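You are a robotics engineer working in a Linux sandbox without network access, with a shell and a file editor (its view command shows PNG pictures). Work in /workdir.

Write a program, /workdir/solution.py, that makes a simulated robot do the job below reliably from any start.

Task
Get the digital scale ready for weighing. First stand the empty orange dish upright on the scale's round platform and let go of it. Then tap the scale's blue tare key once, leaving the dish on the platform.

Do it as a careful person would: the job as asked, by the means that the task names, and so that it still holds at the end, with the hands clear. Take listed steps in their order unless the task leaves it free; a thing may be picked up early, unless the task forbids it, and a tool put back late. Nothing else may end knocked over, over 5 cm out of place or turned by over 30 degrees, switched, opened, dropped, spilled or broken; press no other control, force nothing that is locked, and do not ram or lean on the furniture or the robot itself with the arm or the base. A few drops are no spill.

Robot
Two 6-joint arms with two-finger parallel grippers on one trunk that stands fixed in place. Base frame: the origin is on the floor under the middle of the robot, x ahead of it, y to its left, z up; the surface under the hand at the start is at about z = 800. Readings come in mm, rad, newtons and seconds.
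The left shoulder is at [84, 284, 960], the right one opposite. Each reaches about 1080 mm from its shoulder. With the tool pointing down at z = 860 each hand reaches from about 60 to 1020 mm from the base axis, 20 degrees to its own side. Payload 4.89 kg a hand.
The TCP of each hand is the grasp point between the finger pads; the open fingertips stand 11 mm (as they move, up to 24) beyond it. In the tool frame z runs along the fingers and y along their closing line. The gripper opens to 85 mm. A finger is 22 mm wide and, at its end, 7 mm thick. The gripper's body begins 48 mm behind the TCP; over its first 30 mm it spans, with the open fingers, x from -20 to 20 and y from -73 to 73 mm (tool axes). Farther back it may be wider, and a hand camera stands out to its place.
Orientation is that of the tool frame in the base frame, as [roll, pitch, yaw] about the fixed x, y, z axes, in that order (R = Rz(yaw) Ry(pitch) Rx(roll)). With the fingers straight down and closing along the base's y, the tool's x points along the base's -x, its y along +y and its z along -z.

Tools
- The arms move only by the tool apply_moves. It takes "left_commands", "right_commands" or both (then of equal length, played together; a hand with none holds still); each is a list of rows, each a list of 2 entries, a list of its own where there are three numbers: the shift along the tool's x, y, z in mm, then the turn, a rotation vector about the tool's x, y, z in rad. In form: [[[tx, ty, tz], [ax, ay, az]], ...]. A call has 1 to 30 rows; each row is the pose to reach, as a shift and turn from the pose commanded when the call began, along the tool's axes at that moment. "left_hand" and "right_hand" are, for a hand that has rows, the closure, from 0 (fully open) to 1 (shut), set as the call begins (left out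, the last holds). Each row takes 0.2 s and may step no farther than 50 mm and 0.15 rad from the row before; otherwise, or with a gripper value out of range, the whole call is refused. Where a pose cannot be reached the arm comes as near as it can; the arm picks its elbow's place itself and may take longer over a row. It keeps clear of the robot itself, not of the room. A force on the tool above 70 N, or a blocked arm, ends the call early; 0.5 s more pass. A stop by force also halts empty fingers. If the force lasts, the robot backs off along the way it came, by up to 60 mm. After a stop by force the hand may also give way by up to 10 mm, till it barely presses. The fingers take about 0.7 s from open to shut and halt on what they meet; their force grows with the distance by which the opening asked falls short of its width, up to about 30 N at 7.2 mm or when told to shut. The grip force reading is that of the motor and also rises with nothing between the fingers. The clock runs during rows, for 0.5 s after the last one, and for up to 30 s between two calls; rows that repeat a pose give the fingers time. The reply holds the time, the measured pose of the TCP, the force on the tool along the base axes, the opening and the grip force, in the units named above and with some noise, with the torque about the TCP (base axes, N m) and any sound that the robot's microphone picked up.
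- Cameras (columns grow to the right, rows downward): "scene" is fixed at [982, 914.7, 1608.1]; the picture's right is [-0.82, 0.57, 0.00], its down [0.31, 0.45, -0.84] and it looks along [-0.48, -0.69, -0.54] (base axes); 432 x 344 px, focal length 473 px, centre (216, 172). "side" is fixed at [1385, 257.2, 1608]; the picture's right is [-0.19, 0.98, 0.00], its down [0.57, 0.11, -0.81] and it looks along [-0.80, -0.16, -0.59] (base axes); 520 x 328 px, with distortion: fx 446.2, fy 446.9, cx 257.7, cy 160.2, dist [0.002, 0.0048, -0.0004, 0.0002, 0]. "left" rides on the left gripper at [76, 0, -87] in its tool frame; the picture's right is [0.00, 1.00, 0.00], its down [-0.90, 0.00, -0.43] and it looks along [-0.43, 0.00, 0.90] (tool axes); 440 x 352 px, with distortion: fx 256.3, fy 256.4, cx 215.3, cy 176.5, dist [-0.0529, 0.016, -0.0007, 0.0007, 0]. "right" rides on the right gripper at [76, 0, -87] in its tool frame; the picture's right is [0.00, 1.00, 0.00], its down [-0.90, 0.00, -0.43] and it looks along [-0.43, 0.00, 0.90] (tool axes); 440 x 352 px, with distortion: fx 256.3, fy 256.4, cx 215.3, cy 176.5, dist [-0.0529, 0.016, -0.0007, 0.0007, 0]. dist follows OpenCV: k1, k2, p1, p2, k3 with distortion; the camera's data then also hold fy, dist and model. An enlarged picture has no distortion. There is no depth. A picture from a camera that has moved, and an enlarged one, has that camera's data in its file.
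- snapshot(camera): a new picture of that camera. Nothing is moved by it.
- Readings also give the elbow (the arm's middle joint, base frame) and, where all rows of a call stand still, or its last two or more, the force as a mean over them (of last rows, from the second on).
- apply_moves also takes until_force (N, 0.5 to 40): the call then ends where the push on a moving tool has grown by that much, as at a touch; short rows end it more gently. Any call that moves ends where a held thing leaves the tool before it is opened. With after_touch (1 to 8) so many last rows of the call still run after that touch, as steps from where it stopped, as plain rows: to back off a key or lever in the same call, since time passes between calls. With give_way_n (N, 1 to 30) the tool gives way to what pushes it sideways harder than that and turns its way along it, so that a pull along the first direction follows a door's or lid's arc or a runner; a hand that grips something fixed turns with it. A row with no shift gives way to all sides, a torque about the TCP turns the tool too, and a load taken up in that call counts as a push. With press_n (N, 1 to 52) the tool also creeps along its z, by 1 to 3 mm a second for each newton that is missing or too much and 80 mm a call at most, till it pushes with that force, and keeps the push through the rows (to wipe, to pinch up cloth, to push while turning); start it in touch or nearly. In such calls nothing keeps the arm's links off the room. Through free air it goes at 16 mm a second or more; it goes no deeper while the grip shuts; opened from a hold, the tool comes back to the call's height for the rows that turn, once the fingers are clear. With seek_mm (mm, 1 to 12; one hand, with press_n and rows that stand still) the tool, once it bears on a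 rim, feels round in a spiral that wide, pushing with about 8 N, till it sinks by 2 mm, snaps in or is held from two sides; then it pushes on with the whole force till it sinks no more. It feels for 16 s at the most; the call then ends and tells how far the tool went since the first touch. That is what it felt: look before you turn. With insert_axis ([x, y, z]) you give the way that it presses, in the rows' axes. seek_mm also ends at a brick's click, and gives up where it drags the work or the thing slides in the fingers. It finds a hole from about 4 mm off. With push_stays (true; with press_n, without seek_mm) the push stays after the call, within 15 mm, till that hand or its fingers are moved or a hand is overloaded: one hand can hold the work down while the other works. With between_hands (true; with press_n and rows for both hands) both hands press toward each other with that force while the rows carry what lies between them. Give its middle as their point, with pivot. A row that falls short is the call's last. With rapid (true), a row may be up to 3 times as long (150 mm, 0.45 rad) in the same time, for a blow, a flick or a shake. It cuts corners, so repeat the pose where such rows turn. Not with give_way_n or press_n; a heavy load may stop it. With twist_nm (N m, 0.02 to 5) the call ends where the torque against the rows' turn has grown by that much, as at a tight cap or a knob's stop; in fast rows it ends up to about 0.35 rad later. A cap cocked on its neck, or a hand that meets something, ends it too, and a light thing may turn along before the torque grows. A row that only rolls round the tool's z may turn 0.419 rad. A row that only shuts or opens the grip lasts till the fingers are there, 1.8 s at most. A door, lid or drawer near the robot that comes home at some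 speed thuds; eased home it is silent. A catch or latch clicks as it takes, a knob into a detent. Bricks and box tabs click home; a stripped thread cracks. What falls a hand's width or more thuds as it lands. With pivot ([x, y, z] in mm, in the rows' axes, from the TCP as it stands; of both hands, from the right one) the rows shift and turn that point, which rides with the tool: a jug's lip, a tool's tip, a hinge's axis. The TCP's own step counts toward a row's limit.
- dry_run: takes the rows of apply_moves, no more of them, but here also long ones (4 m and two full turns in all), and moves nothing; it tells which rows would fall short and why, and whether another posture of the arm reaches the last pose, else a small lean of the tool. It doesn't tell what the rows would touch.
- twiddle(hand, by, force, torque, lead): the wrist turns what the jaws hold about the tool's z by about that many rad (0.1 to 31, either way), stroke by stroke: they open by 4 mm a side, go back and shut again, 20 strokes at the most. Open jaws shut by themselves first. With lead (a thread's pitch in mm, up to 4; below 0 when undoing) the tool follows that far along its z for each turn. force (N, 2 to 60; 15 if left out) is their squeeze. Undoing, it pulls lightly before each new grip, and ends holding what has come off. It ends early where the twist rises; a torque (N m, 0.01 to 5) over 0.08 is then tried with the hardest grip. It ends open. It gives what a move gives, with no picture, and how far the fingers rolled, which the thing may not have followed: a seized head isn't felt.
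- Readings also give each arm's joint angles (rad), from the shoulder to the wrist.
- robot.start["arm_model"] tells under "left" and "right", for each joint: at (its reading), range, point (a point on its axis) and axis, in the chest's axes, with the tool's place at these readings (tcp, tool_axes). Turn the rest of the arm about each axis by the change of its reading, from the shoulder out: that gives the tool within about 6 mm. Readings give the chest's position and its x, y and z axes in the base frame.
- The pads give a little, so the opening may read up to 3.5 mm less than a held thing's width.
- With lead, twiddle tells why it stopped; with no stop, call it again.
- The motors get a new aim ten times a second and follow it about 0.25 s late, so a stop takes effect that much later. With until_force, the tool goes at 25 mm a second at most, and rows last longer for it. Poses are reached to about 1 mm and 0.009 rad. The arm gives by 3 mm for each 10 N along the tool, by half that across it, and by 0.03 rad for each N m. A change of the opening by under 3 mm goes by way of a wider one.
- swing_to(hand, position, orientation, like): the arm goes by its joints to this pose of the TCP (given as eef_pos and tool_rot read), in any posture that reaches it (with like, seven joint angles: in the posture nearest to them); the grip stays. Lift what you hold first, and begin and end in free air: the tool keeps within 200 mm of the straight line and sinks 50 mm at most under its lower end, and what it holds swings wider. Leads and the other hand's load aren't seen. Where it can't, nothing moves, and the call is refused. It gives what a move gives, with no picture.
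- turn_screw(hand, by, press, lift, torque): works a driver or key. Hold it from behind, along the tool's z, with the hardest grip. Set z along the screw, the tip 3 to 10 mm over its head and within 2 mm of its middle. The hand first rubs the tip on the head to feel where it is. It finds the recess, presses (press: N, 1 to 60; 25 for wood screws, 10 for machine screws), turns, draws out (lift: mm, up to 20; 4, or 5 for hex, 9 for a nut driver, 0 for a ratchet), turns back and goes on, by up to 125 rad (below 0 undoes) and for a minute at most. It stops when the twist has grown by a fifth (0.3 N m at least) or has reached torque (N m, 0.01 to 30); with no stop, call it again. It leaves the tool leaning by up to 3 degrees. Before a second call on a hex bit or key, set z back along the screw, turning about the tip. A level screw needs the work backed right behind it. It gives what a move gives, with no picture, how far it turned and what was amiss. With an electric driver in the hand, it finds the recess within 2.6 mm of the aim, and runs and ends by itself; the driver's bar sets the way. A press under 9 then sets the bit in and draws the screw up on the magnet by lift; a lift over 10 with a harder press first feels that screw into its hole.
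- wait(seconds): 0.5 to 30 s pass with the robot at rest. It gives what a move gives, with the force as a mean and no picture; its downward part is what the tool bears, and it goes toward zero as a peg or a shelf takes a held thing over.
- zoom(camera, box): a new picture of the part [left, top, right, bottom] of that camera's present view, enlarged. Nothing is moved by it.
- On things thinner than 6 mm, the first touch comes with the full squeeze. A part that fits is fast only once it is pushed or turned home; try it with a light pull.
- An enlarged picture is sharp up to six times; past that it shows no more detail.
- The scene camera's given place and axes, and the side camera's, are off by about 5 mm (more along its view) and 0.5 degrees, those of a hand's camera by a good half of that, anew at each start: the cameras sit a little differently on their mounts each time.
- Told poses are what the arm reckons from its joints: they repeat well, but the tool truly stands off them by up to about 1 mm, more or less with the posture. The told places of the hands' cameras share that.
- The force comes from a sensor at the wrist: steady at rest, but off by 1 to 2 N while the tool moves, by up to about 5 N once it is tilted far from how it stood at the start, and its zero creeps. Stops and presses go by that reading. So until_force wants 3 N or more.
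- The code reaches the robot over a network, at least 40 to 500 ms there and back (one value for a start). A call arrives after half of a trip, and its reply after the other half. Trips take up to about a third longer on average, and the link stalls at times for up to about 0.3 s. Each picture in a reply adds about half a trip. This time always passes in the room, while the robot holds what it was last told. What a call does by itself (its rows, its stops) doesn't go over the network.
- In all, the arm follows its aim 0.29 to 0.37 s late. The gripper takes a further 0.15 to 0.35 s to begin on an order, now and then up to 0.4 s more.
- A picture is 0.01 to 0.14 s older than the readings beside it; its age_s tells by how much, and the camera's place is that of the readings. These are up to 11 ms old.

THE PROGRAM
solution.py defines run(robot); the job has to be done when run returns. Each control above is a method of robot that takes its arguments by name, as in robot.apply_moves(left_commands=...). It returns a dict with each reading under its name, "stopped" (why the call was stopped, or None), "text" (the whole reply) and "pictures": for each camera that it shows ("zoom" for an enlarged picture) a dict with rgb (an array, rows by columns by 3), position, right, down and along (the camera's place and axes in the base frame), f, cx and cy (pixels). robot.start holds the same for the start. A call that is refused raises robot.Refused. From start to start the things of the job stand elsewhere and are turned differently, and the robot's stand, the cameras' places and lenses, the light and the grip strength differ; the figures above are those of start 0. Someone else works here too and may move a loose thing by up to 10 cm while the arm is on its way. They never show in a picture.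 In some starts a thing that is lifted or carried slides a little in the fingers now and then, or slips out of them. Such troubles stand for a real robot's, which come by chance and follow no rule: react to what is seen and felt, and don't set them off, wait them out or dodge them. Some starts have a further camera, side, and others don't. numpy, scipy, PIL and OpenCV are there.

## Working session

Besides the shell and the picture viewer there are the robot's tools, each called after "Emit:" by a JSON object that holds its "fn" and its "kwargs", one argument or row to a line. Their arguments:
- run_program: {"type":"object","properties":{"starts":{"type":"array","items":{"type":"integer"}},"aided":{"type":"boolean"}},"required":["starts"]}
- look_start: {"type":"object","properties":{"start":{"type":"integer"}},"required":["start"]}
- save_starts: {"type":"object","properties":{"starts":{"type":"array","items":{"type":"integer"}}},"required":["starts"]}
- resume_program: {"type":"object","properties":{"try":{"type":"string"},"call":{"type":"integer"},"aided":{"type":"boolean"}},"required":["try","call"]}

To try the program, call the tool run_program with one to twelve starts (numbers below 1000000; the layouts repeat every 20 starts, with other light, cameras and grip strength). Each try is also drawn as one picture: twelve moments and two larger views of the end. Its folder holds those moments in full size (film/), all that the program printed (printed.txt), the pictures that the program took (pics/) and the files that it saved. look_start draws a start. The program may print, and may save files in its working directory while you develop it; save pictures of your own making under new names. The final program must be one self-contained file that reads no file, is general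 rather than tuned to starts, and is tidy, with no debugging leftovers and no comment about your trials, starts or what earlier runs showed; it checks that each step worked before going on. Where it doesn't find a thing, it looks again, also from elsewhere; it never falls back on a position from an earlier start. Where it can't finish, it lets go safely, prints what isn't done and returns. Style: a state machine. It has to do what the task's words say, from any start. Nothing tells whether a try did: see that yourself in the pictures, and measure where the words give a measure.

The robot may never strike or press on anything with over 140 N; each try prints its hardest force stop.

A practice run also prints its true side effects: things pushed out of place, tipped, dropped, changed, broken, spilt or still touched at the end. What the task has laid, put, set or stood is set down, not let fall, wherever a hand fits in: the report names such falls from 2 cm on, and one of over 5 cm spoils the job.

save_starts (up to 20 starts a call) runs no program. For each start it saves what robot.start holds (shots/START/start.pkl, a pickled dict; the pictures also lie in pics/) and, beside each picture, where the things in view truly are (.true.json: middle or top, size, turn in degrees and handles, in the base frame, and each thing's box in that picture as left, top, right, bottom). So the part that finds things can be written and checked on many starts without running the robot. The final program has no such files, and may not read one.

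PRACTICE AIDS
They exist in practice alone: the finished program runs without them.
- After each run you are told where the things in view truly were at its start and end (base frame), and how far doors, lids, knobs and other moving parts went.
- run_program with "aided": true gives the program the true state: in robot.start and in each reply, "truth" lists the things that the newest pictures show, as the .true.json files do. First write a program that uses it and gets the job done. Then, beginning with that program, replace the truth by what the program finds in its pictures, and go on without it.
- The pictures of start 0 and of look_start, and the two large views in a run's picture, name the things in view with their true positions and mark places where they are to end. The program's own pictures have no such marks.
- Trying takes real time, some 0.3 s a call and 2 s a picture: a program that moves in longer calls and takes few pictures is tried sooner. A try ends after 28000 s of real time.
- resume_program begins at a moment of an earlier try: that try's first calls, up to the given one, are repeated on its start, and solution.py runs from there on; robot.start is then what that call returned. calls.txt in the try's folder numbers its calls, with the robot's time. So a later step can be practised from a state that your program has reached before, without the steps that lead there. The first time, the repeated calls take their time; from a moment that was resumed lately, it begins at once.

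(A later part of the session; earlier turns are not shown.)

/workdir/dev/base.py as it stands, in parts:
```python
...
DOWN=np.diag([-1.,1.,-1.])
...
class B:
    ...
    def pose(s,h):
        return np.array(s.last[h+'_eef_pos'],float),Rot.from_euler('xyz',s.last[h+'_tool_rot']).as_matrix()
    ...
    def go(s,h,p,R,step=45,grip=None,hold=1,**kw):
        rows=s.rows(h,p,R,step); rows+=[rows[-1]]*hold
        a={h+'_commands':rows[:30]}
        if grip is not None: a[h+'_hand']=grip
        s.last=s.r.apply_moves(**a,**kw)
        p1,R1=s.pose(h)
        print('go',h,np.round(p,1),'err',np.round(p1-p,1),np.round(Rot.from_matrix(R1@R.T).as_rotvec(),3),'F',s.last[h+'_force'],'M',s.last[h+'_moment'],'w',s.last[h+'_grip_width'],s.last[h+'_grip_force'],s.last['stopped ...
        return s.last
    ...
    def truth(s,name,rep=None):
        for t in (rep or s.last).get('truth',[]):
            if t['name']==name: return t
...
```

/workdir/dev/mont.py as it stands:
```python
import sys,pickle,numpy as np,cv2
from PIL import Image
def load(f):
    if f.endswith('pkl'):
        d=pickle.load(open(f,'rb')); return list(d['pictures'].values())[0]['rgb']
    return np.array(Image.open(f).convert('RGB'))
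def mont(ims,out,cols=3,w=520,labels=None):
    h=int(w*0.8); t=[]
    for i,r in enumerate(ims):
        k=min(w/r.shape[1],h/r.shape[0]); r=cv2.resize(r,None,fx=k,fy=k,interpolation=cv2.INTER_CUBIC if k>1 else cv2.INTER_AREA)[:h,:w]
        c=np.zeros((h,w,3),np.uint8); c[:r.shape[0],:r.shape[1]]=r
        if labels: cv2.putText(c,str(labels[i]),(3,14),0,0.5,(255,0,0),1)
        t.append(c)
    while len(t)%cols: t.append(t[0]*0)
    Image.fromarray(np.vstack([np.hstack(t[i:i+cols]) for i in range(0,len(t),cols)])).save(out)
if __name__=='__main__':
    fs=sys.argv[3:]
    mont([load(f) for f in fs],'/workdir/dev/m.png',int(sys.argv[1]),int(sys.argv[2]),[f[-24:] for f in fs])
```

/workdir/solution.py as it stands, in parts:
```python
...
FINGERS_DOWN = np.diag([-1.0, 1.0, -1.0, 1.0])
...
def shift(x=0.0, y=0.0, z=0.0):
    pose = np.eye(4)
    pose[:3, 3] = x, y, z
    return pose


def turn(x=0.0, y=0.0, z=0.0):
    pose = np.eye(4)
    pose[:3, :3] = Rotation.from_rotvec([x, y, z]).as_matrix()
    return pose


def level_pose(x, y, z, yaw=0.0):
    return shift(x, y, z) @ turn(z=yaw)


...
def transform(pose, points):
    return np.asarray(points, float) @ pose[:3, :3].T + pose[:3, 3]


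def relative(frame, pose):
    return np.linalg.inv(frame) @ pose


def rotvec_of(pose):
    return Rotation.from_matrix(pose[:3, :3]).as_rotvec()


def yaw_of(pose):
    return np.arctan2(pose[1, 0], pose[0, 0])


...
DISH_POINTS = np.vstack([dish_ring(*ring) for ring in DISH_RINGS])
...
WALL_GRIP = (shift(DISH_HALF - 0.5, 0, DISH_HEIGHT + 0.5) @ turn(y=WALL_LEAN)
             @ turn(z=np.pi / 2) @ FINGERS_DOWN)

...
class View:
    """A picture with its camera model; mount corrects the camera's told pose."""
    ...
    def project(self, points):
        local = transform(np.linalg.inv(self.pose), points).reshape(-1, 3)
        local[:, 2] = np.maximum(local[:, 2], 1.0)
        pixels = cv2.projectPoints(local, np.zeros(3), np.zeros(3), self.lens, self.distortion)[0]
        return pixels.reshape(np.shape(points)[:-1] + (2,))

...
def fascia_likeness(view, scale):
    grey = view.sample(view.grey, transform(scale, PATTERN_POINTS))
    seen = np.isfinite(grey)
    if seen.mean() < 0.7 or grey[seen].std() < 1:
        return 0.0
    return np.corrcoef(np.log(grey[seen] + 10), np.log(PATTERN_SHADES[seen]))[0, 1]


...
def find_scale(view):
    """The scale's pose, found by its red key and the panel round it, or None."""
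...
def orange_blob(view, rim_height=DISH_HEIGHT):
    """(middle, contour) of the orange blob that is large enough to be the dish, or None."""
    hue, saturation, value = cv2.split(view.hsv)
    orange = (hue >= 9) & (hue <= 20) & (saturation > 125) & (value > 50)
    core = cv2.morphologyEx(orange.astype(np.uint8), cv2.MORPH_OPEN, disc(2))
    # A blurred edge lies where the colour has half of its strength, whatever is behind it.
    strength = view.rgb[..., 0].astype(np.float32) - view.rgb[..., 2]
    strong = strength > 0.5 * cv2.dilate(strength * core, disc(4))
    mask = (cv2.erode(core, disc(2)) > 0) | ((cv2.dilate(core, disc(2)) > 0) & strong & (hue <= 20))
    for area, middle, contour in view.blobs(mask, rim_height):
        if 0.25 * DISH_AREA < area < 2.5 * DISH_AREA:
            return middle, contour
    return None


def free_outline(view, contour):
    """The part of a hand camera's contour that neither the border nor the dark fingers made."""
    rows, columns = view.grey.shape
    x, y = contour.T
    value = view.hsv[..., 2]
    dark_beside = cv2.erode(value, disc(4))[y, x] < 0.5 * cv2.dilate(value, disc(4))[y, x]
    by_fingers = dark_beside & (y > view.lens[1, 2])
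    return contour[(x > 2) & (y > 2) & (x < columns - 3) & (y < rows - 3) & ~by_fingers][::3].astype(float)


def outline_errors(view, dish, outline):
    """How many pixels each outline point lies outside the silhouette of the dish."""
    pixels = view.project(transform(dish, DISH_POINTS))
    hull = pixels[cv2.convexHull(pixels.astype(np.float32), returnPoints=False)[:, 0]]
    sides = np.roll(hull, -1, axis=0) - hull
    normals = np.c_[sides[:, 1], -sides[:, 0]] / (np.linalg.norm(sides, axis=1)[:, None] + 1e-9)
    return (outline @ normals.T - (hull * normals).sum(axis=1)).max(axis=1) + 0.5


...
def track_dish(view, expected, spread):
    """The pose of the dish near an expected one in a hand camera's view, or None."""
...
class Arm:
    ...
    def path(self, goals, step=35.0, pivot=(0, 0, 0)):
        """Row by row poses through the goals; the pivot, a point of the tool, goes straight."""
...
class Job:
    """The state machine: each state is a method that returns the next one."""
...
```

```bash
        v=View(d['pictures'][n]); t=time.time(); sc=find_scale(v); t=time.time()-t; b=orange_blob(v)
        o+=f' |{n[:2]} '+('-' if sc is None else f"{sc[:2,3]-T['scale platform']['top'][:2]}{np.degrees(yaw_of(sc))%360:.0f} {fascia_likeness(v,sc):.2f}")+f' {t:.1f}s '+('-' if b is None else f"{(b[0][:2]-T['plastic dish']['centre'][:2]).round()}")
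    print(s,o)
for R,ns in [('runs/003_start0/',['s0','s1','s2','s3','d0','d1','d2']),('runs/004_start4/',['d0','d7','d8','d10','k0','k1'])]:
  for n in ns:
    v=View(list(pickle.load(open(R+n+'.pkl','rb'))['pictures'].values())[0]); sc=find_scale(v); t=time.time(); di=find_dish(v)
    print(n,None if sc is None else (sc[:2,3],round(np.degrees(yaw_of(sc))%360,1),round(fascia_likeness(v,sc),2)),None if di is None else (di[:3,3],round(np.degrees(yaw_of(di))%90,1),round(np.degrees(tilt_of(di)),1)),round(time.time()-t,2))
for n in ['d2','d3','d4','d5','d6','d7','d8']:
    r=pickle.load(open(R+n+'.pkl','rb')); v=View(r['pictures']['left']); P=shift(*r['pose'][0]); P[:3,:3]=r['pose'][1]
    di=track_dish(v,P@np.linalg.inv(WALL_GRIP),Job.HELD_SPREAD)
    print(n,transform(di,[0,0,18])-r['truth'][0]['centre'],np.degrees(rotvec_of(relative(level_pose(0,0,0,np.radians(r['truth'][0]['yaw'])),di))))
E
python dev/t1.py
```

```text
0  |sc [-1.6 -5.1]178 0.82 0.1s [-0. -4.] |si [1.7 7.2]178 0.81 0.1s [6. 7.] |le - 0.0s - |ri [0.5 6.5]178 0.90 0.0s -
1  |sc [-4.   1.5]179 0.87 0.1s [-4. -2.] |si [ 5.6 -5.2]179 0.84 0.1s [ 9. -7.] |le - 0.0s - |ri [-5.8 -1.4]178 0.93 0.0s -
2  |sc [-6.8 -4.2]178 0.88 0.0s [-5. -4.] |si [-4.6 -6.2]178 0.89 0.1s [-4. -6.] |le - 0.0s - |ri [1.4 0.1]178 0.87 0.1s [ 37. -11.]
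3  |sc [ 5.3 -2.7]178 0.88 0.0s [ 7. -3.] |si [1.3 6.6]178 0.85 0.1s [4. 7.] |le - 0.1s - |ri [4.  4.4]178 0.90 0.1s -
4  |sc [19.9 -0. ]179 0.81 0.1s [25. -3.] |si [-4.7 -0.4]178 0.81 0.1s [-4. -4.] |le [-0.6 -2.7]178 0.81 0.0s - |ri [-1.3  0.9]178 0.91 0.0s -
5  |sc [-10.6  -8.7]177 0.87 0.1s [-12. -10.] |si [-1.2 -2.7]178 0.88 0.1s [-0. -5.] |le - 0.0s - |ri - 0.0s [ 13. -29.]
6  |sc [-4.6  3.4]178 0.88 0.1s [-6.  3.] |si [4.7 2.9]178 0.84 0.1s [9. 0.] |le [-4.5  4. ]178 0.78 0.0s - |ri [-2.6  0.7]178 0.91 0.0s -
7  |sc [-1.   3.7]178 0.81 0.2s [-2.  5.] |si [1.2 1. ]179 0.84 0.1s [3. 0.] |le - 0.0s - |ri - 0.1s -
8  |sc [ 0.7 -1.7]179 0.85 0.0s [ 3. -6.] |si [-7. -6.]178 0.84 0.1s [-6. -4.] |le - 0.0s - |ri [-1.4  0.6]178 0.90 0.0s -
9  |sc [-0.4  0.7]178 0.88 0.1s [ 1. -1.] |si [-0.8  0.2]178 0.88 0.1s [1. 2.] |le - 0.1s [39. -1.] |ri [-1.3  1. ]178 0.89 0.0s -
10  |sc [ 8.4 -3.7]178 0.83 0.1s [8. 3.] |si [ 4.5 -3.9]178 0.89 0.1s [ 7. -3.] |le [-3.   3.4]178 0.84 0.0s [45. -1.] |ri [ 2.4 -0.7]177 0.90 0.1s -
11  |sc [-8.4 12.5]178 0.88 0.0s [-9. 12.] |si [-9.6  1.9]178 0.82 0.1s [-8.  2.] |le - 0.0s - |ri [-0.6  3.1]178 0.90 0.1s -
12  |sc [ 6.8 -4.5]178 0.86 0.0s [ 13. -11.] |si [-3.2  1.8]178 0.86 0.0s [-4.  2.] |le - 0.0s - |ri - 0.0s -
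13  |sc [-10.  -12.6]178 0.88 0.1s [-11. -14.] |si [-1.9 -0.5]178 0.89 0.0s [-3. -0.] |le [-5.1 -9. ]178 0.82 0.0s - |ri - 0.0s -
14  |sc [-8.1 -5.9]179 0.88 0.0s [-11.  -9.] |si [-2.6  2.6]178 0.87 0.0s [-4.  4.] |le - 0.0s - |ri [ 2.5 -0.3]178 0.88 0.0s -
15  |sc [7.8 5.7]178 0.87 0.1s [9. 5.] |si [ 3.  -5.3]178 0.80 0.1s [ 1. -3.] |le - 0.0s - |ri - 0.0s -
16  |sc [1.2 5.8]178 0.84 0.1s [4. 5.] |si [7.3 9.3]178 0.81 0.1s [11.  7.] |le - 0.0s - |ri - 0.0s -
17  |sc [-10.3   4.2]178 0.88 0.1s [-12.   7.] |si [-2.   2.6]178 0.72 0.1s [-1.  4.] |le - 0.0s - |ri [ 3.5 -4.4]178 0.92 0.0s -
18  |sc [-3.4  9.6]178 0.85 0.1s [-4.  9.] |si [-5.1  0.4]178 0.89 0.1s [-6.  1.] |le - 0.0s - |ri [ 2.1 -2.7]178 0.86 0.0s -
19  |sc [-1.7  6.3]178 0.88 0.0s [-2. 13.] |si [11.9  1.4]179 0.79 0.1s [17. -1.] |le - 0.0s - |ri [ 1.5 -3. ]178 0.90 0.0s -
s0 (array([665.5,  -1.9]), np.float64(178.0), np.float64(0.9)) None 0.0
s1 (array([665.9,  -1.8]), np.float64(178.1), np.float64(0.9)) None 0.0
s2 (array([665.6,  -2.2]), np.float64(177.9), np.float64(0.85)) None 0.0
s3 (array([668.1,  -4.9]), np.float64(176.7), np.float64(0.67)) None 0.0
d0 None (array([305.3, 319. , 800. ]), np.float64(3.3), np.float64(0.0)) 0.07
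d1 None (array([306.5, 318.7, 800. ]), np.float64(3.7), np.float64(0.0)) 0.08
d2 None (array([305.8, 318.8, 800. ]), np.float64(3.2), np.float64(0.0)) 0.07
d0 None (array([284.4, 218.8, 800. ]), np.float64(78.4), np.float64(0.0)) 0.08
d7 (array([669. ,  -9.2]), np.float64(177.9), np.float64(0.68)) (array([668.9,  -9. , 850.6]), np.float64(89.7), np.float64(1.6)) 0.33
d8 None None 0.28
d10 (array([669.2,  -9.5]), np.float64(177.9), np.float64(0.69)) (array([667.7,  -8.8, 836. ]), np.float64(89.8), np.float64(0.0)) 0.12
k0 (array([664.4, -10.5]), np.float64(178.0), np.float64(0.7)) None 0.0
k1 None None 0.0Traceback (most recent call last):
  File "/workdir/dev/t1.py", line 18, in <module>
    print(n,transform(di,[0,0,18])-r['truth'][0]['centre'],np.degrees(rotvec_of(relative(level_pose(0,0,0,np.radians(r['truth'][0]['yaw'])),di))))
            ~~~~~~~~~^^^^^^^^^^^^^
  File "/workdir/solution.py", line 75, in transform
    return np.asarray(points, float) @ pose[:3, :3].T + pose[:3, 3]
                                       ~~~~^^^^^^^^
TypeError: 'NoneType' object is not subscriptable
```

```bash
cd /workdir; cat > dev/t2.py <<'E'
import sys,json,pickle,time; sys.path.insert(0,'.'); sys.path.insert(0,'dev')
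from solution import *
from mont import mont
np.set_printoptions(precision=1,suppress=True)
R='runs/004_start4/'; ims=[]
for n in ['d1','d2','d4','d6','d7','d8']:
    r=pickle.load(open(R+n+'.pkl','rb')); v=View(r['pictures']['left']); P=shift(*r['pose'][0]); P[:3,:3]=r['pose'][1]
    ex=P@shift(z=55*(n=='d1'))@np.linalg.inv(WALL_GRIP)
    di=track_dish(v,ex,Job.HELD_SPREAD); b=orange_blob(v,ex[2,3]-800+36)
    im=v.rgb.copy()
    if b is not None:
        o=free_outline(v,b[1]); print(len(o))
        for p in o: cv2.circle(im,tuple(int(k) for k in p),1,(0,255,0),-1)
    for p in v.project(transform(ex if di is None else di,DISH_POINTS)): cv2.circle(im,tuple(int(round(k)) for k in p),1,(255,0,0) if di is None else (0,0,255),-1)
    ims.append(im)
    if di is not None: print(n,transform(di,[0,0,18])-r['truth'][0]['centre'],np.degrees(rotvec_of(relative(level_pose(0,0,0,np.radians(r['truth'][0]['yaw'])),di))))
mont(ims,'dev/m.png',3,480)
E
python dev/t2.py
```

```text
148
184
160
182
166
161
```

View /workdir/dev/m.png

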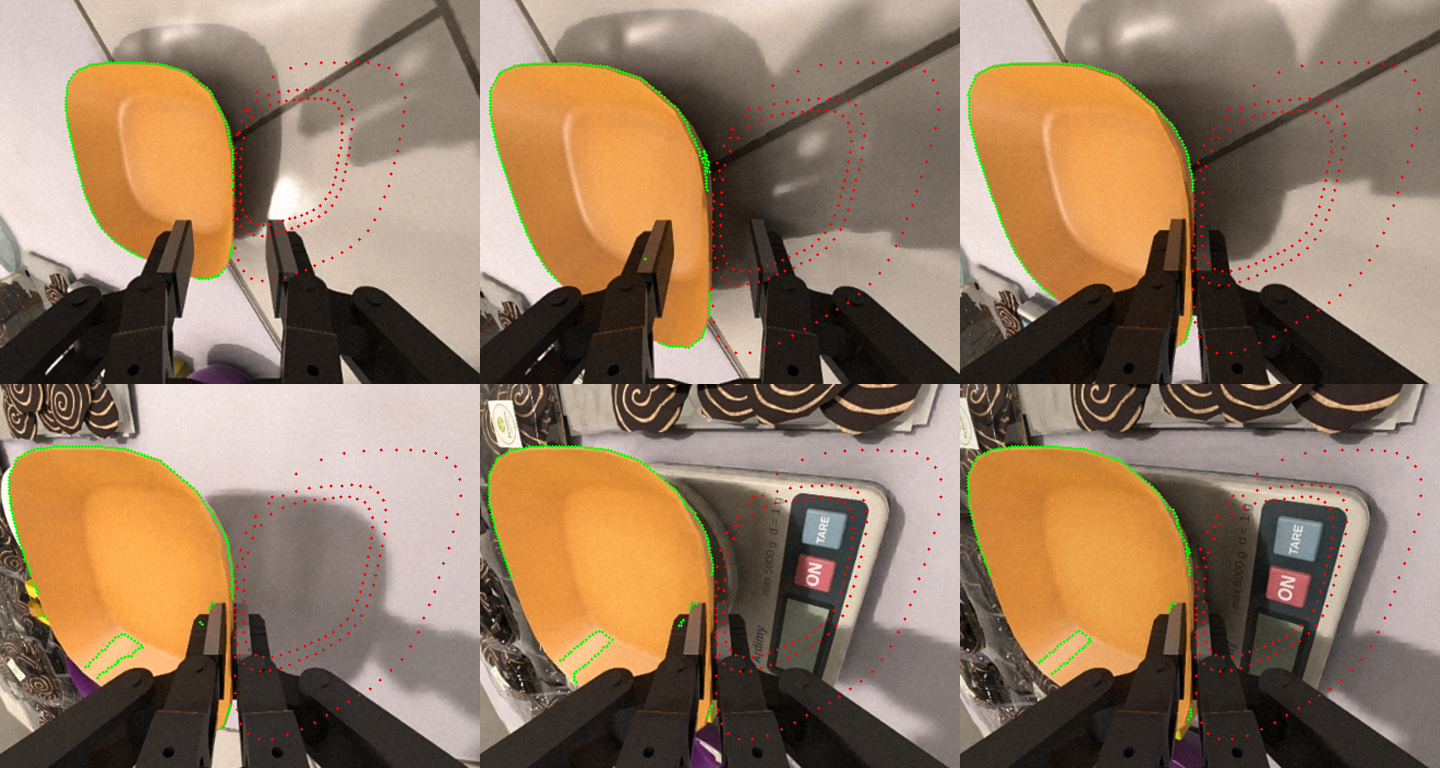

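```bash
cd /workdir; python - <<'E'
s=open('solution.py').read()
s=s.replace("@ turn(z=np.pi / 2) @ FINGERS_DOWN)","@ turn(z=-np.pi / 2) @ FINGERS_DOWN)")
a=s.index('def free_outline'); b=s.index('def outline_errors')
s=s[:a]+'''def free_outline(view, contour):
    """The contour without the picture's border and the notches that fingers or glare make."""
    rows, columns = view.grey.shape
    hull = cv2.convexHull(contour)
    return np.array([(x, y) for x, y in contour[::3].astype(float)
                     if 2 < x < columns - 3 and 2 < y < rows - 3 and cv2.pointPolygonTest(hull, (x, y), True) < 4])


'''+s[b:]
s=s.replace("(saturation > 125)","(saturation > 120)")
open('solution.py','w').write(s)
E
python dev/t2.py
```

```text
169
d1 [-1.  -2.3 -0. ] [ 0.   0.2 -0.4]
215
d2 [-0.6 -2.4 -0.2] [-0.   0.2 -0.1]
205
d4 [-0.6 -2.8 -1.1] [ 0.   0.8 -0. ]
183
d6 [ 4.  -1.6 -0.1] [ 0.1  0.7 -0.5]
205
d7 [ 3.8 -2.6  0.1] [ 0.1  0.6 -0.5]
206
d8 [ 4.2 -1.5 -0.2] [ 0.   0.7 -0.1]
```

Emit:
{"fn": "run_program", "kwargs": {
  "starts": [1,5]
}}

```text
start 1: the program ran to its end; ended at 79 s after 63 calls; force stops 0; side effects: none; picture: runs/006_start1/film.png
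truly, at the start (base frame, mm): plastic dish middle [250.0, 17.0, 818.0], turned -8.0 degrees; scale platform top [665.0, -57.0, 836.0], turned -90.0 degrees; tare key middle [564.0, -95.0, 826.0], slid to -0.0 (shut 0.0, open 2.0); spiral cracker middle [718.0, -327.0, 905.0], turned -84.0 degrees; spiral cracker middle [668.0, -316.0, 891.0], turned -31.0 degrees; spiral cracker middle [651.0, -313.0, 890.0], turned 90.0 degrees; cracker bag middle [792.0, 170.0, 862.0], turned -81.0 degrees; label bowl middle [623.0, 143.0, 822.0], turned -90.0 degrees; spiral cracker middle [690.0, -297.0, 888.0], turned 111.0 degrees; spiral cracker middle [735.0, -314.0, 903.0], turned -120.0 degrees; spiral cracker middle [653.0, -378.0, 906.0], turned -138.0 degrees; spiral cracker middle [634.0, -362.0, 900.0], turned -104.0 degrees; spiral cracker middle [692.0, -338.0, 891.0], turned 124.0 degrees; spiral cracker middle [648.0, -321.0, 884.0], turned -81.0 degrees; snack label middle [627.0, 141.0, 810.0], turned -112.0 degrees; label backing middle [627.0, 141.0, 810.0], turned -112.0 degrees
truly, at the end (base frame, mm): plastic dish middle [665.0, -57.0, 854.0], turned 88.0 degrees; scale platform top [665.0, -57.0, 836.0], turned -90.0 degrees; tare key middle [564.0, -95.0, 826.0], slid to -0.0 (shut 0.0, open 2.0); bucket lid middle [422.0, -572.0, 981.0], turned -90.0 degrees; round scale platform middle [665.0, -57.0, 831.0], turned -92.0 degrees; power key middle [564.0, -73.0, 826.0], slid to -0.0 (shut 0.0, open 2.0); digital scale middle [635.0, -56.0, 814.0], turned -92.0 degrees; tape roll middle [688.0, 45.0, 833.0], turned to 0.0 degrees (shut 0.0, open 360.0); spiral cracker middle [636.0, -179.0, 827.0], turned 5.0 degrees; spiral cracker middle [583.0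, -162.0, 823.0], turned 29.0 degrees; spiral cracker middle [612.0, -161.0, 816.0], turned 10.0 degrees; tape dispenser middle [673.0, 44.0, 822.0], turned -86.0 degrees; spiral cracker middle [655.0, -176.0, 821.0], turned -70.0 degrees; spiral cracker middle [676.0, -158.0, 816.0], turned 0.0 degrees; spiral cracker middle [612.0, -186.0, 821.0], turned -20.0 degrees; spiral cracker middle [561.0, -165.0, 816.0], turned -80.0 degrees
truly, parts that move: tare key slides from 0 (shut) to 2 (open) mm: -0 at the start, -0 to -0 on the way, -0 at the end; tape roll turns from 0 (shut) to 360 (open) degrees: 0 at the start, 0 to 0 on the way, 0 at the end; power key slides from 0 (shut) to 2 (open) mm: -0 at the start, -0 to -0 on the way, -0 at the end
make_room
seek_scale
measure_scale
seek_dish
judge_dish
choose_wall
approach
grip
  the wall is not between the fingers
recover
seek_dish
judge_dish
choose_wall
approach
grip
lift
carry
hover
  the dish is not squarely over the platform
hover
set_down
release
seek_dish
judge_dish
aim_at_key
tap
  stroke ended 0.7 mm below the key's top, a click heard
seek_dish
judge_dish
finish
Done: the dish stands 0.6 mm from the platform's middle and the tare key was tapped.

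start 5: the program ran to its end; ended at 92 s after 52 calls; force stops 0; side effects: none; picture: runs/006_start5/film.png
truly, at the start (base frame, mm): plastic dish middle [450.0, -83.0, 818.0], turned 130.0 degrees; scale platform top [715.0, -7.0, 836.0], turned -90.0 degrees; tare key middle [614.0, -45.0, 826.0], slid to -0.0 (shut 0.0, open 2.0); spiral cracker middle [684.0, -312.0, 900.0], turned -104.0 degrees; spiral cracker middle [671.0, -297.0, 878.0], turned -118.0 degrees; see-through lid middle [563.0, -341.0, 806.0], turned -42.0 degrees; spiral cracker middle [689.0, -349.0, 893.0], turned 24.0 degrees; spiral cracker middle [703.0, -328.0, 906.0], turned -138.0 degrees; spiral cracker middle [678.0, -325.0, 870.0], turned -113.0 degrees; bucket lid middle [472.0, -522.0, 981.0], turned -90.0 degrees; spiral cracker middle [702.0, -301.0, 886.0], turned -38.0 degrees; spiral cracker middle [698.0, -271.0, 884.0], turned -81.0 degrees; spiral cracker middle [701.0, -263.0, 890.0], turned 90.0 degrees; spiral cracker middle [717.0, -322.0, 896.0], turned 92.0 degrees; spiral cracker middle [708.0, -349.0, 889.0], turned 51.0 degrees; spiral cracker middle [689.0, -297.0, 855.0], turned -142.0 degrees
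truly, at the end (base frame, mm): plastic dish middle [714.0, -6.0, 854.0], turned -2.0 degrees; scale platform top [715.0, -7.0, 836.0], turned -90.0 degrees; tare key middle [614.0, -45.0, 826.0], slid to -0.0 (shut 0.0, open 2.0); bucket lid middle [472.0, -522.0, 981.0], turned -90.0 degrees; round scale platform middle [715.0, -7.0, 831.0], turned -92.0 degrees; power key middle [614.0, -22.0, 826.0], slid to -0.0 (shut 0.0, open 2.0); digital scale middle [685.0, -6.0, 814.0], turned -92.0 degrees; tape roll middle [738.0, 95.0, 833.0], turned to 0.0 degrees (shut 0.0, open 360.0); spiral cracker middle [633.0, -112.0, 823.0], turned 29.0 degrees; spiral cracker middle [686.0, -129.0, 827.0], turned 5.0 degrees; spiral cracker middle [662.0, -111.0, 816.0], turned 10.0 degrees; tape dispenser middle [723.0, 94.0, 822.0], turned -86.0 degrees; spiral cracker middle [705.0, -126.0, 821.0], turned -70.0 degrees; spiral cracker middle [726.0, -108.0, 816.0], turned 0.0 degrees; spiral cracker middle [662.0, -135.0, 821.0], turned -20.0 degrees; spiral cracker middle [611.0, -115.0, 816.0], turned -80.0 degrees
truly, parts that move: tare key slides from 0 (shut) to 2 (open) mm: -0 at the start, -0 to -0 on the way, -0 at the end; power key slides from 0 (shut) to 2 (open) mm: -0 at the start, -0 to -0 on the way, -0 at the end; tape roll turns from 0 (shut) to 360 (open) degrees: 0 at the start, 0 to 0 on the way, 0 at the end
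make_room
seek_scale
measure_scale
seek_dish
judge_dish
choose_wall
approach
grip
lift
carry
hover
  the dish is not squarely over the platform
hover
  the dish is not squarely over the platform
hover
set_down
release
seek_dish
judge_dish
aim_at_key
tap
  stroke ended 0.6 mm below the key's top, a click heard
seek_dish
judge_dish
finish
Done: the dish stands 0.7 mm from the platform's middle and the tare key was tapped.
```

```bash
cd /workdir; cp solution.py dev/main.py; cat dev/base.py > solution.py; cat >> solution.py <<'E'
def run(robot):
    b=B(robot); h='right'
    key=np.array(b.truth('tare key')['handles'][0]); mode=robot.start['truth'][0]['centre'][0]>290
    def stroke(p,dwell):
        b.go(h,p+[0,0,31.5],DOWN,grip=1)
        rows=b.rows(h,p+[0,0,15.5],DOWN,1.6); e=np.array(rows[-1][0]); rows+=[[(e+[0,0,-k]).tolist(),rows[-1][1]] for k in [0]*dwell+[12,24,24]]
        r=b.last=robot.apply_moves(right_commands=rows,until_force=4.5,after_touch=3+dwell); print('STROKE',p,dwell,r['right_eef_pos'][2]-24,r['text'].split('\n')[-2:])
    b.go(h,key+[0,0,100],DOWN,grip=1)
    if mode:
        stroke(key+[0,70,0],0)
        stroke(key,5)
    else:
        b.go(h,key+[0,0,25],DOWN,step=10)
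        for k in [0.3]*14+[-0.6]*7:
            r=robot.apply_moves(right_commands=[[[0,0,k],[0,0,0]]]*3); t=b.truth('tare key',robot.snapshot(camera=h))
            print(r['right_eef_pos'][2],r['right_force'][2],r.get('heard'),t['now'])
E
cat runs/006_start5/calls.txt | awk '{printf "%s:%s:%s ",$1,$2,substr($4,1,3)}'
```

```text
1:1.5:app 2:3.5:app 3:6.2:app 4:6.6:sna 5:7.3:dry 6:10.6:app 7:11.0:sna 8:11.6:dry 9:14.9:app 10:15.4:sna 11:16.0:dry 12:19.3:app 13:19.7:sna 14:20.3:sna 15:21.0:dry 16:24.3:app 17:24.7:sna 18:25.4:dry 19:31.1:app 20:33.1:app 21:33.5:sna 22:37.2:app 23:37.6:sna 24:40.5:app 25:42.9:app 26:43.3:sna 27:45.0:app 28:45.5:sna 29:48.5:app 30:48.9:sna 31:54.8:app 32:56.9:app 33:57.3:sna 34:59.2:app 35:59.6:sna 36:63.5:app 37:63.9:sna 38:66.6:app 39:68.7:app 40:70.6:app 41:71.0:dry 42:75.5:app 43:75.9:sna 44:76.6:dry 45:79.1:app 46:79.5:sna 47:83.0:app 48:87.0:app 49:89.0:app 50:89.4:dry 51:91.3:app 52:91.8:sna 
```

Emit:
{"fn": "run_program", "kwargs": {
  "starts": [18,6],
  "aided": true
}}

```text
start 18: the program ran to its end; ended at 14 s after 5 calls; force stops 0; side effects: none; picture: runs/007_start18/film.png
truly, at the start (base frame, mm): plastic dish middle [295.0, 39.0, 818.0], turned 142.0 degrees; scale platform top [665.0, -7.0, 836.0], turned -90.0 degrees; tare key middle [564.0, -45.0, 826.0], slid to -0.0 (shut 0.0, open 2.0); spiral cracker middle [651.0, -263.0, 890.0], turned 90.0 degrees; spiral cracker middle [668.0, -266.0, 891.0], turned -31.0 degrees; spiral cracker middle [690.0, -247.0, 888.0], turned 111.0 degrees; spiral cracker middle [718.0, -277.0, 905.0], turned -84.0 degrees; spiral cracker middle [648.0, -271.0, 884.0], turned -81.0 degrees; spiral cracker middle [735.0, -264.0, 903.0], turned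 -120.0 degrees; spiral cracker middle [634.0, -312.0, 900.0], turned -104.0 degrees; spiral cracker middle [692.0, -288.0, 891.0], turned 124.0 degrees; spiral cracker middle [692.0, -280.0, 885.0], turned -37.0 degrees; spiral cracker middle [653.0, -328.0, 906.0], turned -138.0 degrees; spiral cracker middle [652.0, -301.0, 886.0], turned -38.0 degrees; spiral cracker middle [667.0, -322.0, 896.0], turned 92.0 degrees; spiral cracker middle [680.0, -258.0, 869.0], turned 157.0 degrees
truly, at the end (base frame, mm): plastic dish middle [295.0, 39.0, 818.0], turned 142.0 degrees; scale platform top [665.0, -7.0, 836.0], turned -90.0 degrees; tare key middle [564.0, -45.0, 826.0], slid to -0.0 (shut 0.0, open 2.0); power key middle [564.0, -23.0, 826.0], slid to -0.0 (shut 0.0, open 2.0); spiral cracker middle [583.0, -112.0, 823.0], turned 29.0 degrees; spiral cracker middle [561.0, -115.0, 816.0], turned -80.0 degrees; digital scale middle [635.0, -6.0, 814.0], turned -92.0 degrees; spiral cracker middle [612.0, -111.0, 816.0], turned 10.0 degrees; round scale platform middle [665.0, -7.0, 831.0], turned -92.0 degrees; spiral cracker middle [612.0, -136.0, 821.0], turned -20.0 degrees; spiral cracker middle [636.0, -129.0, 827.0], turned 5.0 degrees; spiral cracker middle [655.0, -126.0, 821.0], turned -70.0 degrees; spiral cracker middle [608.0, -161.0, 816.0], turned -5.0 degrees; spiral cracker middle [676.0, -108.0, 816.0], turned 0.0 degrees; zip bag bundle middle [647.0, -159.0, 806.0], turned -91.0 degrees; spiral cracker middle [661.0, -155.0, 817.0], turned -10.0 degrees
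truly, parts that move: tare key slides from 0 (shut) to 2 (open) mm: -0 at the start, -0 to -0 on the way, -0 at the end; power key slides from 0 (shut) to 2 (open) mm: -0 at the start, -0 to -0 on the way, -0 at the end; tape roll turns from 0 (shut) to 360 (open) degrees: 0 at the start, 0 to 0 on the way, 0 at the end
go right [564. -45. 928.] err [-0.3  0.1  0. ] [0.001 0.002 0.001] F [0.4, -0.7, 0.5] M [0.1, 0.06, 0.0] w 0.0 20.5 None t 2.2 []
go right [564.   25.  859.5] err [0.7 0.1 0.1] [0.001 0.002 0.001] F [-0.1, -0.4, 0.6] M [0.06, -0.01, 0.02] w 0.0 21.3 None t 4.0 []
STROKE [564.  25. 828.] 0 849.6 ['chest position: [0.1, -0.1, 959.9]', 'chest axes: [[1.0, 0.0, 0.0], [0.0, 1.0, 0.0], [0.0, 0.0, 1.0]]']
go right [564.  -45.  859.5] err [-0.4  0.1  0.7] [-0.001 -0.003 -0.001] F [-0.1, 0.3, 0.1] M [-0.04, 0.0, 0.01] w 0.0 20.6 None t 9.4 []
STROKE [564. -45. 828.] 5 851.1 ['chest axes: [[1.0, 0.0, 0.0], [0.0, 1.0, 0.0], [0.0, 0.0, 1.0]]', 'heard: click']

start 6: the program ran to its end; ended at 35 s after 44 calls; force stops 0; side effects: none; picture: runs/007_start6/film.png
truly, at the start (base frame, mm): plastic dish middle [263.0, 86.0, 818.0], turned -99.0 degrees; scale platform top [665.0, -7.0, 836.0], turned -90.0 degrees; tare key middle [564.0, -45.0, 826.0], slid to -0.0 (shut 0.0, open 2.0); spiral cracker middle [651.0, -263.0, 890.0], turned 90.0 degrees; spiral cracker middle [634.0, -312.0, 900.0], turned -104.0 degrees; spiral cracker middle [648.0, -271.0, 884.0], turned -81.0 degrees; spiral cracker middle [668.0, -266.0, 891.0], turned -31.0 degrees; spiral cracker middle [621.0, -297.0, 878.0], turned -118.0 degrees; spiral cracker middle [653.0, -328.0, 906.0], turned -138.0 degrees; spiral cracker middle [652.0, -301.0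, 886.0], turned -38.0 degrees; spiral cracker middle [690.0, -247.0, 888.0], turned 111.0 degrees; spiral cracker middle [641.0, -284.0, 861.0], turned -154.0 degrees; spiral cracker middle [667.0, -322.0, 896.0], turned 92.0 degrees; spiral cracker middle [639.0, -349.0, 893.0], turned 24.0 degrees; spiral cracker middle [628.0, -325.0, 870.0], turned -113.0 degrees; spiral cracker middle [692.0, -288.0, 891.0], turned 124.0 degrees
truly, at the end (base frame, mm): plastic dish middle [263.0, 86.0, 818.0], turned -99.0 degrees; scale platform top [665.0, -7.0, 836.0], turned -90.0 degrees; tare key middle [564.0, -45.0, 826.0], slid to -0.0 (shut 0.0, open 2.0); power key middle [564.0, -22.0, 826.0], slid to -0.0 (shut 0.0, open 2.0); spiral cracker middle [583.0, -112.0, 823.0], turned 29.0 degrees; spiral cracker middle [561.0, -115.0, 816.0], turned -80.0 degrees; digital scale middle [635.0, -6.0, 814.0], turned -92.0 degrees; spiral cracker middle [612.0, -111.0, 816.0], turned 10.0 degrees; spiral cracker middle [612.0, -136.0, 821.0], turned -20.0 degrees; round scale platform middle [665.0, -7.0, 831.0], turned -92.0 degrees; spiral cracker middle [636.0, -129.0, 827.0], turned 5.0 degrees; spiral cracker middle [655.0, -126.0, 821.0], turned -70.0 degrees; spiral cracker middle [608.0, -161.0, 816.0], turned -5.0 degrees; spiral cracker middle [676.0, -108.0, 816.0], turned 0.0 degrees; zip bag bundle middle [647.0, -159.0, 806.0], turned -91.0 degrees; spiral cracker middle [661.0, -155.0, 817.0], turned -10.0 degrees
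truly, parts that move: tare key slides from 0 (shut) to 2 (open) mm: -0 at the start, -0 to 1.5 on the way, -0 at the end; power key slides from 0 (shut) to 2 (open) mm: -0 at the start, -0 to -0 on the way, -0 at the end
go right [564. -45. 928.] err [ 0.3  0.5 -0.3] [-0.001 -0.     0.   ] F [-0.3, -1.1, 0.2] M [0.17, -0.03, 0.01] w 0.0 27.1 None t 1.9 []
go right [564. -45. 853.] err [ 0.  -0.1  0. ] [ 0.002 -0.001 -0.002] F [-0.2, -0.4, 0.5] M [0.05, -0.03, -0.01] w 0.0 27.4 None t 4.4 []
853.2 0.1 None -0.0
853.1 0.5 None -0.0
853.1 0.2 None -0.0
852.4 0.7 None 0.1
852.4 0.8 None 0.2
852.4 0.8 None 0.2
851.7 1.3 click 0.8
851.7 1.0 None 0.8
851.0 1.3 None 1.3
851.0 1.6 None 1.3
850.8 2.5 None 1.5
850.8 2.6 None 1.5
850.8 2.9 None 1.5
850.8 5.2 None 1.5
850.8 3.1 None 1.5
850.8 3.4 None 1.5
851.2 1.5 None 1.1
852.0 1.1 None 0.5
852.5 0.5 None 0.0
852.5 -0.2 None -0.0
853.8 -0.5 None -0.0
```

```bash
cd /workdir; cp dev/main.py solution.py; python dev/mont.py 6 290 $(ls runs/006_start1/pics/*left.png | tail -n +2)
```

```text
(no output)
```

View /workdir/dev/m.png

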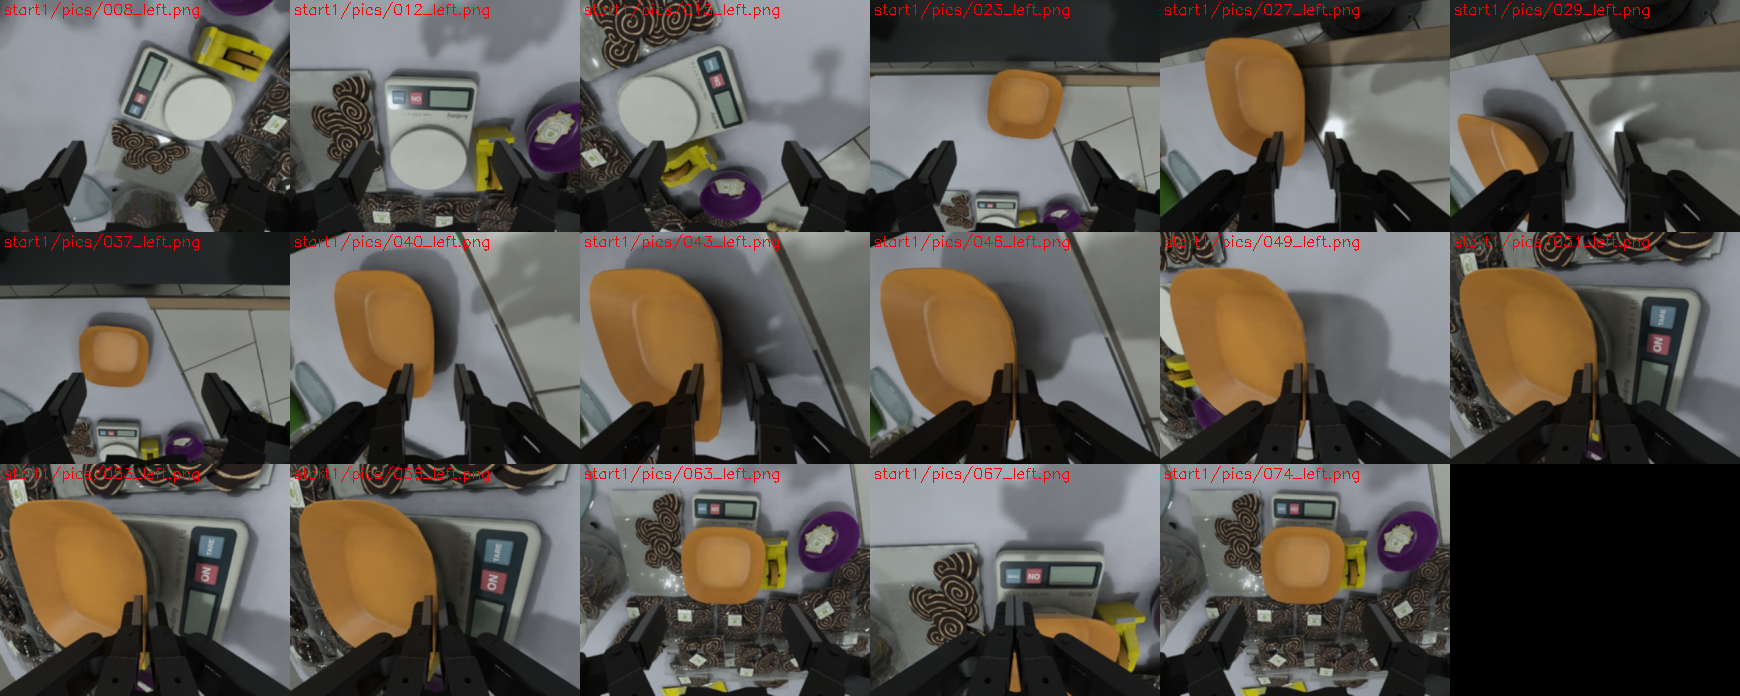

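View /workdir/runs/006_start5/film.png

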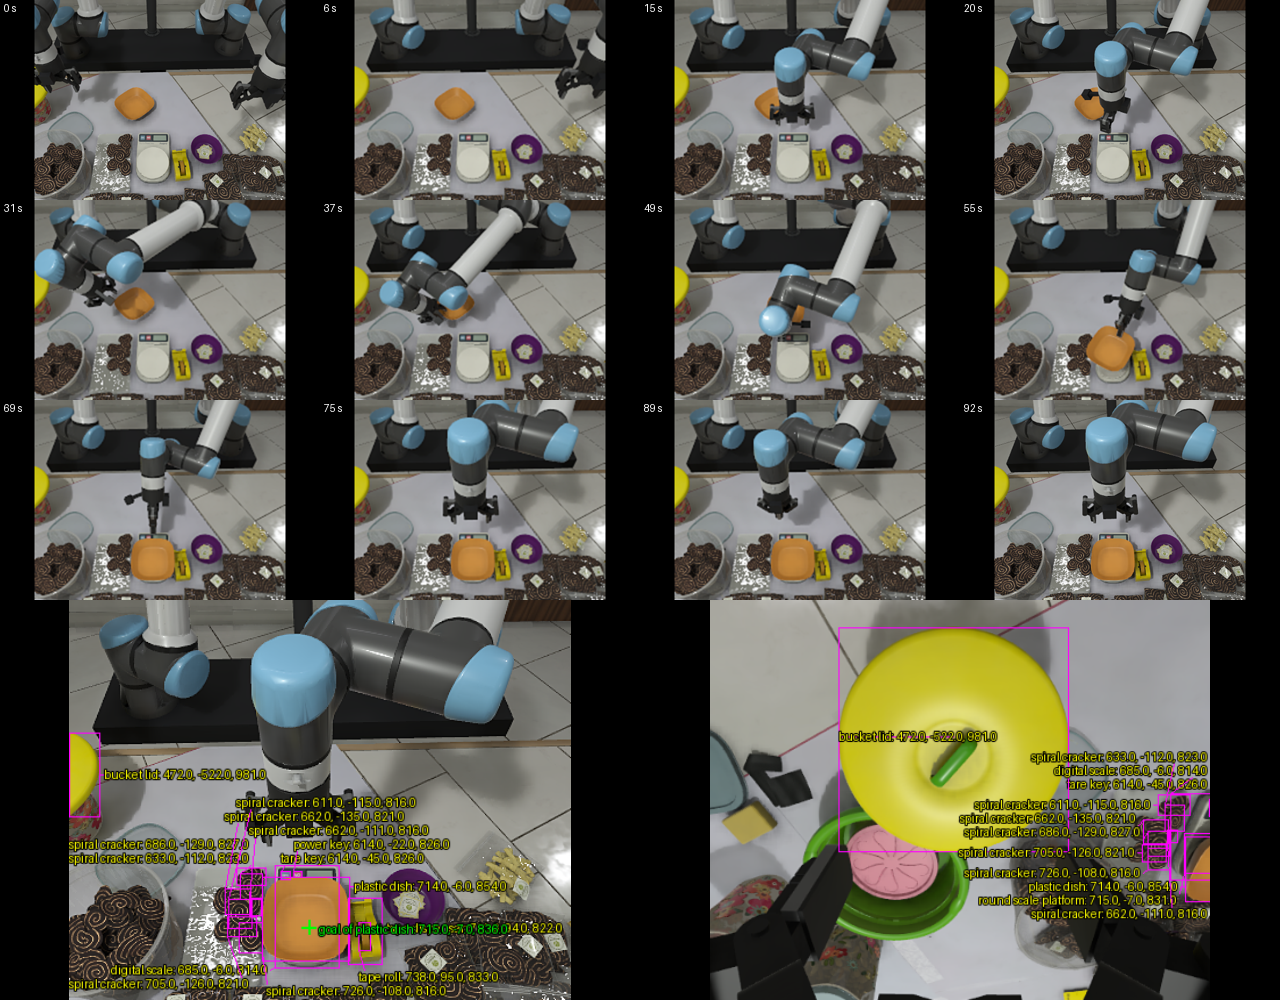

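```bash
cd /workdir; cat > dev/replay.py <<'E'
import sys,json,glob; sys.path.insert(0,'dev')
from main import *
from PIL import Image
np.set_printoptions(precision=1,suppress=True)
def LV(f):
    p=json.load(open(f[:-3]+'json')); p['rgb']=np.array(Image.open(f).convert('RGB')); return View(p)
if __name__=='__main__':
  for f in sys.argv[1:]:
    v=LV(f); sc=find_scale(v)
    print(f[-20:],v.pose[:3,3],None if sc is None else f'{sc[:2,3]} {np.degrees(yaw_of(sc))%360:.1f} {fascia_likeness(v,sc):.2f}')
E
python dev/replay.py runs/006_start5/pics/*left.png;python dev/replay.py runs/006_start1/pics/*left.png;  python dev/mont.py 3 440 $(ls runs/006_start5/pics/*left.png | tail -n +7 | head -6)
```

```text
t5/pics/000_left.png [ 572.8  283.6 1173.8] None
t5/pics/008_left.png [ 576.5   58.5 1095.7] [715.2  -7.3] 178.1 0.85
t5/pics/012_left.png [ 538.3   -5.4 1035.7] [715.1  -6.6] 178.1 0.57
t5/pics/015_left.png [ 587.2  -75.3 1055.8] [714.2  -7.3] 178.2 0.88
t5/pics/019_left.png [ 344.  -115.4 1156.2] [716.5  -5.9] 177.8 0.50
t5/pics/025_left.png [ 601.  -145.   961.8] None
t5/pics/028_left.png [ 583.1 -125.2  911.5] None
t5/pics/032_left.png [ 582.7 -124.8  963.6] None
t5/pics/034_left.png [ 582.7 -124.8  963.6] None
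t5/pics/037_left.png [633.8  33.3 963.2] [715.4  -7.7] 178.4 0.75
t5/pics/041_left.png [593.6 -81.2 964.4] [713.6  -7.8] 178.1 0.71
t5/pics/043_left.png [595.9 -79.3 962.8] [713.7  -7.7] 178.2 0.70
t5/pics/046_left.png [596.  -79.3 946.9] [713.7  -8. ] 178.0 0.51
t5/pics/054_left.png [ 599.8   -7.  1155.7] [714.3  -6.9] 178.1 0.80
t5/pics/057_left.png [534.7 -46.3 997.1] [715.4  -7.3] 178.0 0.70
t5/pics/065_left.png [ 597.    -8.6 1155.8] [714.2  -6.8] 178.2 0.79
t1/pics/000_left.png [ 571.3  144.7 1098.3] None
t1/pics/008_left.png [ 534.    18.9 1096.1] [666.3 -53.8] 177.8 0.87
t1/pics/012_left.png [ 491.3  -49.1 1036.5] [663.5 -55.3] 177.9 0.56
t1/pics/015_left.png [ 536.8 -120.7 1056.6] [663.9 -57.7] 177.8 0.88
t1/pics/023_left.png [ 116.3   -6.8 1155.5] [661.5 -58.4] 176.5 0.77
t1/pics/027_left.png [195.5 172.6 961.9] None
t1/pics/029_left.png [194.3 146.8 909.3] None
t1/pics/037_left.png [ 134.6   19.5 1155.5] [661.4 -56.9] 176.9 0.79
t1/pics/040_left.png [254.6 109.  962.3] None
t1/pics/043_left.png [253.1  81.7 909.4] None
t1/pics/046_left.png [251.7  81.2 939.2] None
t1/pics/049_left.png [ 336.  -114.4  960.5] None
t1/pics/051_left.png [ 549.5 -127.6  964.3] [664.9 -58.3] 177.9 0.67
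t1/pics/053_left.png [ 548.8 -126.7  965.5] [665.  -58.3] 177.9 0.69
t1/pics/056_left.png [ 548.5 -127.   946.7] None
t1/pics/063_left.png [ 549.4  -55.6 1155.2] [664.8 -54.7] 177.8 0.83
t1/pics/067_left.png [486.6 -91.9 997.6] [663.5 -55.4] 177.7 0.75
t1/pics/074_left.png [ 550.3  -56.8 1156.1] [664.8 -54.4] 177.8 0.83
```

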